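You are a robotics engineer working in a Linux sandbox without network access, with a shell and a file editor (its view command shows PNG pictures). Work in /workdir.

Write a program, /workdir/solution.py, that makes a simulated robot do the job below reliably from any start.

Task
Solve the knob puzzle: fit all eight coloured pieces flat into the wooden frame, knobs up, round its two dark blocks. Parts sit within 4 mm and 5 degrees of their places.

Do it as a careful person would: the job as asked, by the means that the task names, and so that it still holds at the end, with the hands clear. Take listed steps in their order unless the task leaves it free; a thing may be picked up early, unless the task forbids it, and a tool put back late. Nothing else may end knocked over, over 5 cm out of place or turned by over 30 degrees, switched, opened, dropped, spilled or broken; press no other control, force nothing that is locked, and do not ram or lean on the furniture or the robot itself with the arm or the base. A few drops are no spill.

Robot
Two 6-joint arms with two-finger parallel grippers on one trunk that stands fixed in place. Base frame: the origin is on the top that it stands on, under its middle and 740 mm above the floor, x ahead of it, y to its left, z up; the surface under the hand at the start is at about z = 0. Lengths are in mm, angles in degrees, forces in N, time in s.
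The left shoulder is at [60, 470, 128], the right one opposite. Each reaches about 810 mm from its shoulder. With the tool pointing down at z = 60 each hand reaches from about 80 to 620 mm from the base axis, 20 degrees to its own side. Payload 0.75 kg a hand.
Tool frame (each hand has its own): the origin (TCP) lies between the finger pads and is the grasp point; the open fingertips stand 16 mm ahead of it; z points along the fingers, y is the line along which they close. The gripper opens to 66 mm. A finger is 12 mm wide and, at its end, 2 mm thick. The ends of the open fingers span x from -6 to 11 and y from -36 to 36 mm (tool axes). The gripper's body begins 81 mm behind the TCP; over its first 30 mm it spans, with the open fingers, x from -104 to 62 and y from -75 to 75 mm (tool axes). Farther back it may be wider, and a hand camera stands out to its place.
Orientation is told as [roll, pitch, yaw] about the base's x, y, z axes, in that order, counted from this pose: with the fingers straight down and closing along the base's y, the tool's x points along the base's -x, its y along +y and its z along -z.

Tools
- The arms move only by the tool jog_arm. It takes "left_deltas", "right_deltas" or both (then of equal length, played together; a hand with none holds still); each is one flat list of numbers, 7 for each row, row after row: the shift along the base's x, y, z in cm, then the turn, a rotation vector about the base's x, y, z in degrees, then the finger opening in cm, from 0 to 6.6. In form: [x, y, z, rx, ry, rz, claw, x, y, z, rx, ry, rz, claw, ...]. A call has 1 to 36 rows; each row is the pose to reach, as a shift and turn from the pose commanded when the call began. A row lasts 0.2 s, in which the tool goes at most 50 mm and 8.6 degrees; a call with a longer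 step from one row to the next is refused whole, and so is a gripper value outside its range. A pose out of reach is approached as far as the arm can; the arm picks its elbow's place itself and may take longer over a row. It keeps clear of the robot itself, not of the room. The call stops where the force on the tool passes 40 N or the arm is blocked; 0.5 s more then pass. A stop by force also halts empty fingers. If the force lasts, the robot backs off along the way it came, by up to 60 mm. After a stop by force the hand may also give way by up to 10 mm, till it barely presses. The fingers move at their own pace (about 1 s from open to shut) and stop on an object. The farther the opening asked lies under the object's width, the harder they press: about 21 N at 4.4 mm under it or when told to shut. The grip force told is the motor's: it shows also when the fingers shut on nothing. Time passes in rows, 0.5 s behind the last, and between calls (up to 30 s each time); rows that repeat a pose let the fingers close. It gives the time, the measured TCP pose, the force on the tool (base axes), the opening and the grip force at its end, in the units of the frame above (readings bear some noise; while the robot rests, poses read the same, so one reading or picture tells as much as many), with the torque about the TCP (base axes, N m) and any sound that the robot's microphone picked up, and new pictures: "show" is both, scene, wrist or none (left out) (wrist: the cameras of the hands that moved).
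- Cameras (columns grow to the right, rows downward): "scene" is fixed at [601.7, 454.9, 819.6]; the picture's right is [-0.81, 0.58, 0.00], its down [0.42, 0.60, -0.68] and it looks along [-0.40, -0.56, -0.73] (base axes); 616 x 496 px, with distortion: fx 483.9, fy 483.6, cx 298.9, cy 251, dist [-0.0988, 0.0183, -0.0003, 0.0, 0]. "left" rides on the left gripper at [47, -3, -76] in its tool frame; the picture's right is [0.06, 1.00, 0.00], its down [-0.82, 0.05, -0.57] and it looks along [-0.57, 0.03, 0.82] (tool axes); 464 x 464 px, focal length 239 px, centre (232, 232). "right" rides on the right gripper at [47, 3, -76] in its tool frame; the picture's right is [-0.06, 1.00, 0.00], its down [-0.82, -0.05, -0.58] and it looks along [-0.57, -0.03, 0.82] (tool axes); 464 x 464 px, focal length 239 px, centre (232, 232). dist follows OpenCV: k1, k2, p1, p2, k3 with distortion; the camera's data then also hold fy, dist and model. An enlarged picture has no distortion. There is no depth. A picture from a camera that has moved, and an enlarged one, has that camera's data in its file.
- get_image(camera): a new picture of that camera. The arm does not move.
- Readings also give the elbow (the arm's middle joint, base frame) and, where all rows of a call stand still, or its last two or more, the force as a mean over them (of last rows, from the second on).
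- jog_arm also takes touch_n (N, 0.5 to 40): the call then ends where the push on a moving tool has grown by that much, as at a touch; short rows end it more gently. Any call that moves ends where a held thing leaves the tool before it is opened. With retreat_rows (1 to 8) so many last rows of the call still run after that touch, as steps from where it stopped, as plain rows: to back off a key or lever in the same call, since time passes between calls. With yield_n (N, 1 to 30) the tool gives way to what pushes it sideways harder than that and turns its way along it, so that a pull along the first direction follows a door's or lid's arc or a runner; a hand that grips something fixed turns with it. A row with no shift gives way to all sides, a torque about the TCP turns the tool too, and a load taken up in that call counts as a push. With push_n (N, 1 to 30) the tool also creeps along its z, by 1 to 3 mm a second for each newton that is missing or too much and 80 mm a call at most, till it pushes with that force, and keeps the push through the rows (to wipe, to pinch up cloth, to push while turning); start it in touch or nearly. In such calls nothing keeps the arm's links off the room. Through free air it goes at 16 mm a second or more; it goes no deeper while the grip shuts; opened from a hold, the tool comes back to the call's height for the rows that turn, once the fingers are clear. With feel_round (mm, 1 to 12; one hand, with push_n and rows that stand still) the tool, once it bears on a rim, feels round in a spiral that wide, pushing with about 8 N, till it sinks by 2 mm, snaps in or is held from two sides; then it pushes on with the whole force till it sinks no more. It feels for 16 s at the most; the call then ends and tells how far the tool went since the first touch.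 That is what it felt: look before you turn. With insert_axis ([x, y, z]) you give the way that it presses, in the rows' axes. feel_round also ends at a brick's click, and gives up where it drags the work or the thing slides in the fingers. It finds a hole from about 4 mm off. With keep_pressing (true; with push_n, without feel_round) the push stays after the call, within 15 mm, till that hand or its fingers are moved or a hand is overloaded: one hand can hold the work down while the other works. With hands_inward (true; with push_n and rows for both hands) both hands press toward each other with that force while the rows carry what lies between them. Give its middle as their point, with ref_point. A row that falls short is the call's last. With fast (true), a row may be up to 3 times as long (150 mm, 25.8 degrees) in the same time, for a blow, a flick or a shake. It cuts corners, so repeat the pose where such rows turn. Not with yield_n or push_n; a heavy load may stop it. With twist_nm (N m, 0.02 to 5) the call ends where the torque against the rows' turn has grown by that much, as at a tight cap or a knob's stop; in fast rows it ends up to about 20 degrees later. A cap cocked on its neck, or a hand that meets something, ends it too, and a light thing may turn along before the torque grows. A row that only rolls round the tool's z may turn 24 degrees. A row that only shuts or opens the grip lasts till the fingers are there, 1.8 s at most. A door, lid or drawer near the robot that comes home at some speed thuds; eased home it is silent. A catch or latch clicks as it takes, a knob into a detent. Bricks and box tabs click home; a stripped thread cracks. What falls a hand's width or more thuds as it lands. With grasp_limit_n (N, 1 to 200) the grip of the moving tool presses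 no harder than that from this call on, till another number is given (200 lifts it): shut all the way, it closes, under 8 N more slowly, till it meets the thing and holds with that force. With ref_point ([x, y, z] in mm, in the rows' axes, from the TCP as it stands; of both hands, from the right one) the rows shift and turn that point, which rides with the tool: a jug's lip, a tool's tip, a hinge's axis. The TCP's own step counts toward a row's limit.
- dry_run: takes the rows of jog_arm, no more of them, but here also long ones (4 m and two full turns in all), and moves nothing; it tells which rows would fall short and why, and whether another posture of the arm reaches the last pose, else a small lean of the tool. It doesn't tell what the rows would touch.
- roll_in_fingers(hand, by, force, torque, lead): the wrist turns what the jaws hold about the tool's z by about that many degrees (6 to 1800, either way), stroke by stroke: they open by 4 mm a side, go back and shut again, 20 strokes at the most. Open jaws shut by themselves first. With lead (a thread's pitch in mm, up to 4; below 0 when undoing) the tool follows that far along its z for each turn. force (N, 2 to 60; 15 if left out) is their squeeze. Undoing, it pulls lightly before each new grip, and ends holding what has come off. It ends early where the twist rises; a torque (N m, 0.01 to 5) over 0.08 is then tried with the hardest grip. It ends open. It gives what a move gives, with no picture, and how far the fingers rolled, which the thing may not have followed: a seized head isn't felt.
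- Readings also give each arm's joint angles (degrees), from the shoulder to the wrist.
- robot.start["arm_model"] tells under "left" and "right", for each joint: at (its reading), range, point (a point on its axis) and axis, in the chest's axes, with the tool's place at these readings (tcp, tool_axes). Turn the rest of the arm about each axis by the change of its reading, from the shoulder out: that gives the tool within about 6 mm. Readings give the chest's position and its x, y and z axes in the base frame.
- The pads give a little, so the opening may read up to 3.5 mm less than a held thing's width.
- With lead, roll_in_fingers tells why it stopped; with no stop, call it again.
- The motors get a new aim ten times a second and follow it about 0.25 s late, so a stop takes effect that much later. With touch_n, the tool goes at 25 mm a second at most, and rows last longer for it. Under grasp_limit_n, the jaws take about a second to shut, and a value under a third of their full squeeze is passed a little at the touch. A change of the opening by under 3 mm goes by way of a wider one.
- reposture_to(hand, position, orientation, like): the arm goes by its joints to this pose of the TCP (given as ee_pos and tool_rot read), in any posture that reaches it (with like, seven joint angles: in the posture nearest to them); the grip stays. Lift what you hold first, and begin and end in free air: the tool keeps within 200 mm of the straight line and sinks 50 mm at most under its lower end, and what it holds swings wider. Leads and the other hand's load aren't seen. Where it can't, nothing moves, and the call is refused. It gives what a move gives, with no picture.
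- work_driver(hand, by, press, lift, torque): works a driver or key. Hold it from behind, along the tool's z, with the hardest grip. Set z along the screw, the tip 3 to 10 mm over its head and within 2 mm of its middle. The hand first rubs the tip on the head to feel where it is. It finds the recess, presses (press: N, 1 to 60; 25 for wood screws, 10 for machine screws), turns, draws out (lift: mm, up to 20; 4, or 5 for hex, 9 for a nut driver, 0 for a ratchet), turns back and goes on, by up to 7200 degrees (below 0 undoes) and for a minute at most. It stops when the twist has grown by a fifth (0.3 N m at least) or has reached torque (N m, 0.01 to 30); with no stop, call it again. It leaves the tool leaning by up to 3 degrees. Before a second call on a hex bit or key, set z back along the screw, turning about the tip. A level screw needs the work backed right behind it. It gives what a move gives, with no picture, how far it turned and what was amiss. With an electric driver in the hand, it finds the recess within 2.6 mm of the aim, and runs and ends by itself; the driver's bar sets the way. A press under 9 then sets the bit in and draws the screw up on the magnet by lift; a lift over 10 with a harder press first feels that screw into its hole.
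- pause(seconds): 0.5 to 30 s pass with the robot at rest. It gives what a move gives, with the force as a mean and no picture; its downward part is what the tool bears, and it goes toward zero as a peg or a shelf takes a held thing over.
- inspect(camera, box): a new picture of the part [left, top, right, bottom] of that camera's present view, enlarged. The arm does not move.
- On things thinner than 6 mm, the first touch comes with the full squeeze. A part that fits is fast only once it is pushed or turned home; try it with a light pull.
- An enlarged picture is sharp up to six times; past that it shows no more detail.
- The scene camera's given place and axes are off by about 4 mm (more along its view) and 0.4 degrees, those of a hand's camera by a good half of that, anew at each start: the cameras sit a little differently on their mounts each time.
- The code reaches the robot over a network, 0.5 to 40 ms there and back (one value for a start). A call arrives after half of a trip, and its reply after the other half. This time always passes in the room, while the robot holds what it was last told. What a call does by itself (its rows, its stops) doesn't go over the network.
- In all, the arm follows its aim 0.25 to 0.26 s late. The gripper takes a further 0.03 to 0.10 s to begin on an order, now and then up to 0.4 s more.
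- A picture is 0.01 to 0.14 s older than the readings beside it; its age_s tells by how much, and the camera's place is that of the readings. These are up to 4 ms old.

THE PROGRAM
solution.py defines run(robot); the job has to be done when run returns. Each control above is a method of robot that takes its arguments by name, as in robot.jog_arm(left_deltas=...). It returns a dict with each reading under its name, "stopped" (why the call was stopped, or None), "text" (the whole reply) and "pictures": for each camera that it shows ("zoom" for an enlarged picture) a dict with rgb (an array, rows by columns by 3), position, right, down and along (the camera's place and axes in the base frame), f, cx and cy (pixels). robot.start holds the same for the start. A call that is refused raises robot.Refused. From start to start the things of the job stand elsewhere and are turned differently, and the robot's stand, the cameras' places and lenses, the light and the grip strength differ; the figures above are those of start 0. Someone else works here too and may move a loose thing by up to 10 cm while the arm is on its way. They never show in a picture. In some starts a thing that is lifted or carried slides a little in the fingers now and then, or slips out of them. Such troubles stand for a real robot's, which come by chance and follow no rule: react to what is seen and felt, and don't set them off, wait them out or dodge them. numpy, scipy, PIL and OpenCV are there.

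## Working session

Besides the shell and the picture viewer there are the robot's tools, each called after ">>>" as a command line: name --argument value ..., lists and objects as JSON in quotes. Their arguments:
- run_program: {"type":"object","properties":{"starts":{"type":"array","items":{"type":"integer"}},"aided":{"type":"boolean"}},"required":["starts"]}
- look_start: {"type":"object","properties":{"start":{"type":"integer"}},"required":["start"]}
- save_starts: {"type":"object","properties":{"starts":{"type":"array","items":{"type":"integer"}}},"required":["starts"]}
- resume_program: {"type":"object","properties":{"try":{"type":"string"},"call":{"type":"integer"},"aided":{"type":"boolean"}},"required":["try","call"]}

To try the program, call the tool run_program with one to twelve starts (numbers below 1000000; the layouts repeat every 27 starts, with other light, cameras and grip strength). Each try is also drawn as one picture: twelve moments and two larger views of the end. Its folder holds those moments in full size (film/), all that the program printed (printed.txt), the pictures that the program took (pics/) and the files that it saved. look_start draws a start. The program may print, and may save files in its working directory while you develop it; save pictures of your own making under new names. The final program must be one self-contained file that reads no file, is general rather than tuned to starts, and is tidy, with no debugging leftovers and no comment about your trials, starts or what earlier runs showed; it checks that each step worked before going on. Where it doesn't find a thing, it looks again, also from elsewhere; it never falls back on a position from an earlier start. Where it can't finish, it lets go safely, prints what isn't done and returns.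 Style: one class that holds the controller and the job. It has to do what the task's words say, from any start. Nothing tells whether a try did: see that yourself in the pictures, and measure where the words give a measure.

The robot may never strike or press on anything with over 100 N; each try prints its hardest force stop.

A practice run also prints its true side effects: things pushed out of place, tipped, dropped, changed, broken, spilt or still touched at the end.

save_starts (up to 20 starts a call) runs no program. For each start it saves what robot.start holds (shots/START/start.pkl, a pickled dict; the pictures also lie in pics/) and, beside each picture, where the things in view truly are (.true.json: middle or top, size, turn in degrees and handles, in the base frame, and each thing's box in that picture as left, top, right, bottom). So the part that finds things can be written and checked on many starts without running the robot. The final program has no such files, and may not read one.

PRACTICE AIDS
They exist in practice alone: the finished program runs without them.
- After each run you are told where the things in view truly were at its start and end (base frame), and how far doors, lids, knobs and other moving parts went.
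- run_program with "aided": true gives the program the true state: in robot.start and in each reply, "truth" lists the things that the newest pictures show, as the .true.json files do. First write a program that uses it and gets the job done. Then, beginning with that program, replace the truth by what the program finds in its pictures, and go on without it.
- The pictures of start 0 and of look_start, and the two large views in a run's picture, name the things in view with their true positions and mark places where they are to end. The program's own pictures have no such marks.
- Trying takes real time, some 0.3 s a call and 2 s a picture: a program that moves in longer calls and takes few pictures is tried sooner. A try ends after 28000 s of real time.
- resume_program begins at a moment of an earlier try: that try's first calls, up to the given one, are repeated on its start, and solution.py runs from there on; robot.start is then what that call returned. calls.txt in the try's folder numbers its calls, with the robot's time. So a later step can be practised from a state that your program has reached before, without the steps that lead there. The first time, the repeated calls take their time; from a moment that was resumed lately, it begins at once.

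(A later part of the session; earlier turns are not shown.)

>>> run_program --starts '[104,105,100,101,102,103]'

```text
start 104: the program ran to its end; ended at 717 s after 560 calls; force stops 0; side effects: none; picture: runs/028_start104/film.png
truly, at the start (base frame, mm): wooden puzzle frame middle [285.0, -198.0, 9.0], turned 171.0 degrees; red puzzle piece middle [405.0, 86.0, 16.0], turned -72.0 degrees; blue puzzle piece middle [121.0, -254.0, 16.0], turned -159.0 degrees; yellow puzzle piece middle [287.0, -371.0, 16.0], turned -5.0 degrees; green puzzle piece middle [165.0, -61.0, 16.0], turned -165.0 degrees; orange puzzle piece middle [224.0, -468.0, 16.0], turned 45.0 degrees; pink puzzle piece middle [169.0, 95.0, 16.0], turned -96.0 degrees; purple puzzle piece middle [417.0, -394.0, 16.0], turned 124.0 degrees; white puzzle piece middle [464.0, -131.0, 16.0], turned -104.0 degrees; control board leaflet middle [514.0, 490.0, 133.0], turned -90.0 degrees; green terminal block middle [313.0, 297.0, 20.0], turned -90.0 degrees; purple stepper driver middle [315.0, 649.0, 12.0], turned -180.0 degrees; red fuse middle [261.0, 303.0, 19.0], turned -90.0 degrees; pink parts holder middle [285.0, 255.0, 8.0], turned -90.0 degrees; green terminal block middle [313.0, 213.0, 20.0], turned -90.0 degrees; brown capacitor middle [261.0, 211.0, 29.0], turned -90.0 degrees
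truly, at the end (base frame, mm): wooden puzzle frame middle [285.0, -198.0, 9.0], turned 171.0 degrees; red puzzle piece middle [252.0, -152.0, 26.0], turned 171.0 degrees; blue puzzle piece middle [273.0, -215.0, 26.0], turned 171.0 degrees; yellow puzzle piece middle [232.0, -219.0, 26.0], turned 172.0 degrees; green puzzle piece middle [321.0, -162.0, 26.0], turned 171.0 degrees; orange puzzle piece middle [301.0, -231.0, 26.0], turned 171.0 degrees; pink puzzle piece middle [248.0, -181.0, 26.0], turned 171.0 degrees; purple puzzle piece middle [332.0, -225.0, 26.0], turned 172.0 degrees; white puzzle piece middle [307.0, -190.0, 26.0], turned 171.0 degrees; red fuse middle [261.0, 303.0, 19.0], turned -90.0 degrees; blue fuse middle [261.0, 275.0, 19.0], turned -90.0 degrees; yellow fuse middle [261.0, 247.0, 19.0], turned -90.0 degrees; green terminal block middle [313.0, 255.0, 20.0], turned -90.0 degrees; pink parts holder middle [285.0, 255.0, 8.0], turned -90.0 degrees; brown capacitor middle [261.0, 211.0, 29.0], turned -90.0 degrees; green terminal block middle [313.0, 213.0, 20.0], turned -90.0 degrees
All eight pieces are seated.

start 105: the program ran to its end; ended at 677 s after 525 calls; force stops 0; side effects: none; picture: runs/028_start105/film.png
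truly, at the start (base frame, mm): wooden puzzle frame middle [388.0, -200.0, 9.0], turned -90.0 degrees; red puzzle piece middle [232.0, -152.0, 16.0], turned -137.0 degrees; blue puzzle piece middle [231.0, -403.0, 16.0], turned 145.0 degrees; yellow puzzle piece middle [438.0, -342.0, 16.0], turned 85.0 degrees; green puzzle piece middle [246.0, 18.0, 16.0], turned 19.0 degrees; orange puzzle piece middle [525.0, -366.0, 16.0], turned -4.0 degrees; pink puzzle piece middle [556.0, -257.0, 16.0], turned -158.0 degrees; purple puzzle piece middle [303.0, -506.0, 16.0], turned 166.0 degrees; white puzzle piece middle [530.0, -151.0, 16.0], turned -57.0 degrees; brown capacitor middle [361.0, 211.0, 29.0], turned -90.0 degrees; green terminal block middle [413.0, 213.0, 20.0], turned -90.0 degrees; yellow fuse middle [361.0, 247.0, 19.0], turned -90.0 degrees; pink parts holder middle [385.0, 255.0, 8.0], turned -90.0 degrees; green terminal block middle [413.0, 255.0, 20.0], turned -90.0 degrees; blue fuse middle [361.0, 275.0, 19.0], turned -90.0 degrees; red fuse middle [361.0, 303.0, 19.0], turned -90.0 degrees
truly, at the end (base frame, mm): wooden puzzle frame middle [388.0, -200.0, 9.0], turned -90.0 degrees; red puzzle piece middle [348.0, -240.0, 26.0], turned -90.0 degrees; blue puzzle piece middle [408.0, -210.0, 26.0], turned -90.0 degrees; yellow puzzle piece middle [418.0, -249.0, 26.0], turned -91.0 degrees; green puzzle piece middle [348.0, -169.0, 26.0], turned -91.0 degrees; orange puzzle piece middle [418.0, -180.0, 26.0], turned -90.0 degrees; pink puzzle piece middle [378.0, -239.0, 26.0], turned -90.0 degrees; purple puzzle piece middle [409.0, -150.0, 26.0], turned -91.0 degrees; white puzzle piece middle [379.0, -179.0, 26.0], turned -90.0 degrees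; red fuse middle [361.0, 303.0, 19.0], turned -90.0 degrees; blue fuse middle [361.0, 275.0, 19.0], turned -90.0 degrees; yellow fuse middle [361.0, 247.0, 19.0], turned -90.0 degrees; green terminal block middle [413.0, 297.0, 20.0], turned -90.0 degrees; brown capacitor middle [361.0, 211.0, 29.0], turned -90.0 degrees; pink parts holder middle [385.0, 255.0, 8.0], turned -90.0 degrees; green terminal block middle [413.0, 255.0, 20.0], turned -90.0 degrees
All eight pieces are seated.

start 100: the program ran to its end; ended at 833 s after 594 calls; force stops 0; side effects: none; picture: runs/028_start100/film.png
truly, at the start (base frame, mm): wooden puzzle frame middle [369.0, -71.0, 9.0], turned 86.0 degrees; red puzzle piece middle [196.0, -48.0, 16.0], turned 128.0 degrees; blue puzzle piece middle [270.0, -505.0, 16.0], turned -151.0 degrees; yellow puzzle piece middle [16.0, -181.0, 16.0], turned 15.0 degrees; green puzzle piece middle [274.0, 116.0, 16.0], turned -176.0 degrees; orange puzzle piece middle [213.0, -360.0, 16.0], turned -155.0 degrees; pink puzzle piece middle [212.0, -178.0, 16.0], turned -143.0 degrees; purple puzzle piece middle [395.0, -308.0, 16.0], turned -163.0 degrees; white puzzle piece middle [392.0, 145.0, 16.0], turned 148.0 degrees; green terminal block middle [313.0, 213.0, 20.0], turned -90.0 degrees; brown capacitor middle [261.0, 211.0, 29.0], turned -90.0 degrees; green terminal block middle [313.0, 255.0, 20.0], turned -90.0 degrees; yellow fuse middle [261.0, 247.0, 19.0], turned -90.0 degrees; pink parts holder middle [285.0, 255.0, 8.0], turned -90.0 degrees; blue fuse middle [261.0, 275.0, 19.0], turned -90.0 degrees; green terminal block middle [313.0, 297.0, 20.0], turned -90.0 degrees
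truly, at the end (base frame, mm): wooden puzzle frame middle [369.0, -71.0, 9.0], turned 86.0 degrees; red puzzle piece middle [412.0, -34.0, 26.0], turned 86.0 degrees; blue puzzle piece middle [350.0, -59.0, 26.0], turned 86.0 degrees; yellow puzzle piece middle [344.0, -19.0, 26.0], turned 86.0 degrees; green puzzle piece middle [407.0, -103.0, 26.0], turned 86.0 degrees; orange puzzle piece middle [338.0, -88.0, 26.0], turned 86.0 degrees; pink puzzle piece middle [382.0, -32.0, 26.0], turned 86.0 degrees; purple puzzle piece middle [345.0, -120.0, 26.0], turned 85.0 degrees; white puzzle piece middle [377.0, -91.0, 26.0], turned 86.0 degrees; red fuse middle [261.0, 303.0, 19.0], turned -90.0 degrees; blue fuse middle [261.0, 275.0, 19.0], turned -90.0 degrees; green terminal block middle [313.0, 297.0, 20.0], turned -90.0 degrees; yellow fuse middle [261.0, 247.0, 19.0], turned -90.0 degrees; green terminal block middle [313.0, 255.0, 20.0], turned -90.0 degrees; pink parts holder middle [285.0, 255.0, 8.0], turned -90.0 degrees; brown capacitor middle [261.0, 211.0, 29.0], turned -90.0 degrees
All eight pieces are seated.

start 101: the program ran to its end; ended at 868 s after 642 calls; force stops 0; side effects: none; picture: runs/028_start101/film.png
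truly, at the start (base frame, mm): wooden puzzle frame middle [369.0, -173.0, 9.0], turned -96.0 degrees; red puzzle piece middle [227.0, -137.0, 16.0], turned -96.0 degrees; blue puzzle piece middle [181.0, -314.0, 16.0], turned -94.0 degrees; yellow puzzle piece middle [547.0, -193.0, 16.0], turned 82.0 degrees; green puzzle piece middle [113.0, 38.0, 16.0], turned 157.0 degrees; orange puzzle piece middle [381.0, -369.0, 16.0], turned 92.0 degrees; pink puzzle piece middle [519.0, -337.0, 16.0], turned 84.0 degrees; purple puzzle piece middle [528.0, -459.0, 16.0], turned -44.0 degrees; white puzzle piece middle [448.0, 2.0, 16.0], turned -18.0 degrees; brown capacitor middle [361.0, 211.0, 29.0], turned -90.0 degrees; green terminal block middle [413.0, 213.0, 20.0], turned -90.0 degrees; yellow fuse middle [361.0, 247.0, 19.0], turned -90.0 degrees; pink parts holder middle [385.0, 255.0, 8.0], turned -90.0 degrees; green terminal block middle [413.0, 255.0, 20.0], turned -90.0 degrees; blue fuse middle [361.0, 275.0, 19.0], turned -90.0 degrees; red fuse middle [361.0, 303.0, 19.0], turned -90.0 degrees
truly, at the end (base frame, mm): wooden puzzle frame middle [369.0, -173.0, 9.0], turned -96.0 degrees; red puzzle piece middle [325.0, -209.0, 26.0], turned -96.0 degrees; blue puzzle piece middle [389.0, -186.0, 26.0], turned -96.0 degrees; yellow puzzle piece middle [394.0, -227.0, 26.0], turned -96.0 degrees; green puzzle piece middle [333.0, -139.0, 26.0], turned -96.0 degrees; orange puzzle piece middle [402.0, -158.0, 26.0], turned -96.0 degrees; pink puzzle piece middle [355.0, -212.0, 26.0], turned -96.0 degrees; purple puzzle piece middle [395.0, -126.0, 26.0], turned -96.0 degrees; white puzzle piece middle [363.0, -152.0, 26.0], turned -97.0 degrees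; red fuse middle [361.0, 303.0, 19.0], turned -90.0 degrees; blue fuse middle [361.0, 275.0, 19.0], turned -90.0 degrees; yellow fuse middle [361.0, 247.0, 19.0], turned -90.0 degrees; green terminal block middle [413.0, 297.0, 20.0], turned -90.0 degrees; brown capacitor middle [361.0, 211.0, 29.0], turned -90.0 degrees; pink parts holder middle [385.0, 255.0, 8.0], turned -90.0 degrees; green terminal block middle [413.0, 255.0, 20.0], turned -90.0 degrees
Looking again, since the green piece is not seen upright in the fingers.
All eight pieces are seated.

start 102: the program ran to its end; ended at 802 s after 611 calls; force stops 0; side effects: none; picture: runs/028_start102/film.png
truly, at the start (base frame, mm): wooden puzzle frame middle [499.0, -319.0, 9.0], turned 124.0 degrees; red puzzle piece middle [308.0, -194.0, 16.0], turned -10.0 degrees; blue puzzle piece middle [343.0, -346.0, 16.0], turned 169.0 degrees; yellow puzzle piece middle [236.0, -280.0, 16.0], turned -26.0 degrees; green puzzle piece middle [390.0, -87.0, 16.0], turned 129.0 degrees; orange puzzle piece middle [502.0, -492.0, 16.0], turned 40.0 degrees; pink puzzle piece middle [174.0, -117.0, 16.0], turned 122.0 degrees; purple puzzle piece middle [225.0, -426.0, 16.0], turned 118.0 degrees; white puzzle piece middle [623.0, -64.0, 16.0], turned -104.0 degrees; brown capacitor middle [361.0, 161.0, 29.0], turned -90.0 degrees; green terminal block middle [413.0, 163.0, 20.0], turned -90.0 degrees; yellow fuse middle [361.0, 197.0, 19.0], turned -90.0 degrees; blue fuse middle [361.0, 225.0, 19.0], turned -90.0 degrees; pink parts holder middle [385.0, 205.0, 8.0], turned -90.0 degrees; green terminal block middle [413.0, 205.0, 20.0], turned -90.0 degrees; red fuse middle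 [361.0, 253.0, 19.0], turned -90.0 degrees
truly, at the end (base frame, mm): wooden puzzle frame middle [499.0, -318.0, 9.0], turned 123.0 degrees; red puzzle piece middle [511.0, -262.0, 26.0], turned 123.0 degrees; blue puzzle piece middle [478.0, -321.0, 26.0], turned 123.0 degrees; yellow puzzle piece middle [447.0, -293.0, 26.0], turned 124.0 degrees; green puzzle piece middle [550.0, -321.0, 26.0], turned 123.0 degrees; orange puzzle piece middle [485.0, -352.0, 26.0], turned 123.0 degrees; pink puzzle piece middle [486.0, -279.0, 26.0], turned 124.0 degrees; purple puzzle piece middle [510.0, -371.0, 26.0], turned 124.0 degrees; white puzzle piece middle [519.0, -330.0, 26.0], turned 123.0 degrees; red fuse middle [361.0, 253.0, 19.0], turned -90.0 degrees; blue fuse middle [361.0, 225.0, 19.0], turned -90.0 degrees; green terminal block middle [413.0, 247.0, 20.0], turned -90.0 degrees; yellow fuse middle [361.0, 197.0, 19.0], turned -90.0 degrees; pink parts holder middle [385.0, 205.0, 8.0], turned -90.0 degrees; brown capacitor middle [361.0, 161.0, 29.0], turned -90.0 degrees; green terminal block middle [413.0, 205.0, 20.0], turned -90.0 degrees
All eight pieces are seated.

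start 103: the program ran to its end; ended at 736 s after 564 calls; force stops 0; side effects: none; picture: runs/028_start103/film.png
truly, at the start (base frame, mm): wooden puzzle frame middle [379.0, -219.0, 9.0], turned 176.0 degrees; red puzzle piece middle [500.0, 121.0, 16.0], turned -172.0 degrees; blue puzzle piece middle [219.0, -369.0, 16.0], turned -69.0 degrees; yellow puzzle piece middle [560.0, -96.0, 16.0], turned 171.0 degrees; green puzzle piece middle [189.0, 41.0, 16.0], turned 87.0 degrees; orange puzzle piece middle [628.0, -325.0, 16.0], turned 84.0 degrees; pink puzzle piece middle [336.0, 3.0, 16.0], turned -46.0 degrees; purple puzzle piece middle [214.0, -185.0, 16.0], turned 129.0 degrees; white puzzle piece middle [608.0, 8.0, 16.0], turned -49.0 degrees; brown capacitor middle [361.0, 211.0, 29.0], turned -90.0 degrees; green terminal block middle [413.0, 213.0, 20.0], turned -90.0 degrees; yellow fuse middle [361.0, 247.0, 19.0], turned -90.0 degrees; green terminal block middle [413.0, 255.0, 20.0], turned -90.0 degrees; pink parts holder middle [385.0, 255.0, 8.0], turned -90.0 degrees; blue fuse middle [361.0, 275.0, 19.0], turned -90.0 degrees; red fuse middle [361.0, 303.0, 19.0], turned -90.0 degrees
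truly, at the end (base frame, mm): wooden puzzle frame middle [379.0, -218.0, 9.0], turned 176.0 degrees; red puzzle piece middle [341.0, -176.0, 26.0], turned 176.0 degrees; blue puzzle piece middle [367.0, -238.0, 26.0], turned 177.0 degrees; yellow puzzle piece middle [328.0, -244.0, 26.0], turned 177.0 degrees; green puzzle piece middle [412.0, -180.0, 26.0], turned 176.0 degrees; orange puzzle piece middle [397.0, -250.0, 26.0], turned 177.0 degrees; pink puzzle piece middle [340.0, -205.0, 26.0], turned 177.0 degrees; purple puzzle piece middle [428.0, -242.0, 26.0], turned 177.0 degrees; white puzzle piece middle [399.0, -209.0, 26.0], turned 176.0 degrees; red fuse middle [361.0, 303.0, 19.0], turned -90.0 degrees; blue fuse middle [361.0, 275.0, 19.0], turned -90.0 degrees; yellow fuse middle [361.0, 247.0, 19.0], turned -90.0 degrees; green terminal block middle [413.0, 297.0, 20.0], turned -90.0 degrees; brown capacitor middle [361.0, 211.0, 29.0], turned -90.0 degrees; pink parts holder middle [385.0, 255.0, 8.0], turned -90.0 degrees; green terminal block middle [413.0, 255.0, 20.0], turned -90.0 degrees
All eight pieces are seated.
```

View /workdir/runs/028_start101/film.png

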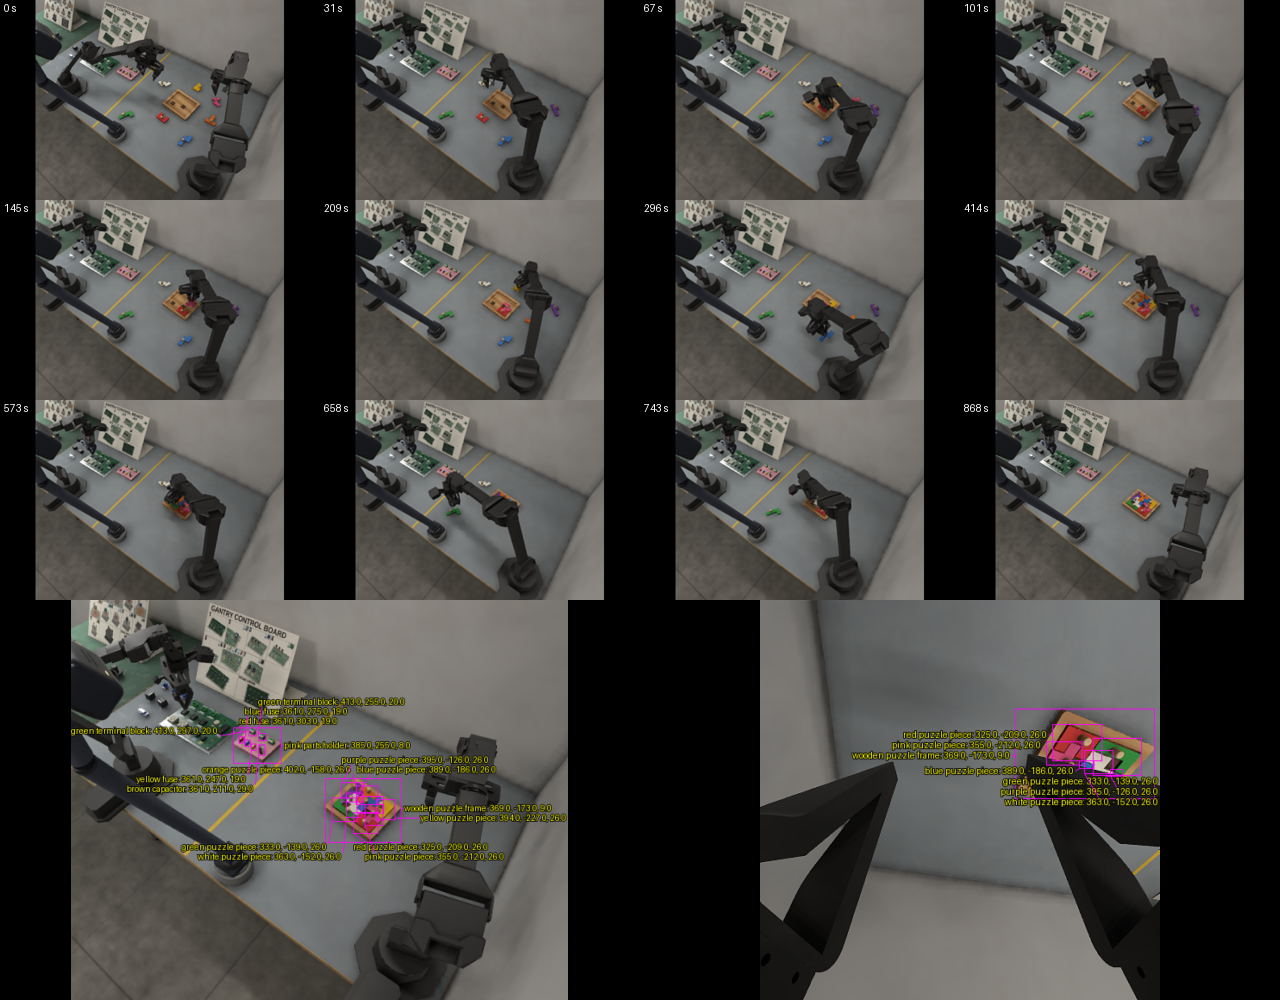

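```bash
cd /workdir; ls runs/028_start101 runs/028_start101/film; head -30 runs/028_start101/calls.txt | cut -c1-200; du -sh runs; df -h /workdir | tail -1
```

```text
runs/028_start101:
calls.txt
film
film.png
pics
printed.txt
solution.py

runs/028_start101/film:
00_0s.png
01_31s.png
02_67s.png
03_101s.png
04_145s.png
05_209s.png
06_296s.png
07_414s.png
08_573s.png
09_658s.png
10_743s.png
11_868s.png
1 0.1 s dry_run
2 4.2 s jog_arm
3 5.0 s reposture_to
4 5.0 s dry_run
5 7.0 s jog_arm
6 7.8 s reposture_to
7 7.8 s get_image
8 8.0 s inspect
9 8.9 s inspect
10 9.7 s inspect
11 10.7 s inspect
12 11.6 s inspect
13 12.4 s inspect
14 13.1 s inspect
15 13.9 s inspect
16 14.8 s inspect
17 15.8 s inspect
18 16.7 s inspect
19 18.3 s jog_arm
20 18.4 s dry_run
21 21.2 s jog_arm
22 22.3 s pause
23 22.3 s get_image
24 23.8 s pause
25 23.8 s inspect
26 23.9 s dry_run
27 25.9 s jog_arm
28 26.9 s pause
29 26.9 s get_image
30 28.4 s pause
2.4G	runs
/dev/vda        252G  3.9G   78G   5% /
```

```bash
cd /workdir && printf "import sys\nsys.path.insert(0,'/workdir')\nfrom dev import run\n" > stub_dev.py && printf "import sys\nsys.path.insert(0,'/workdir')\nfrom sab import run\n" > stub_sab.py && cp stub_dev.py solution.py
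```

```text
(no output)
```

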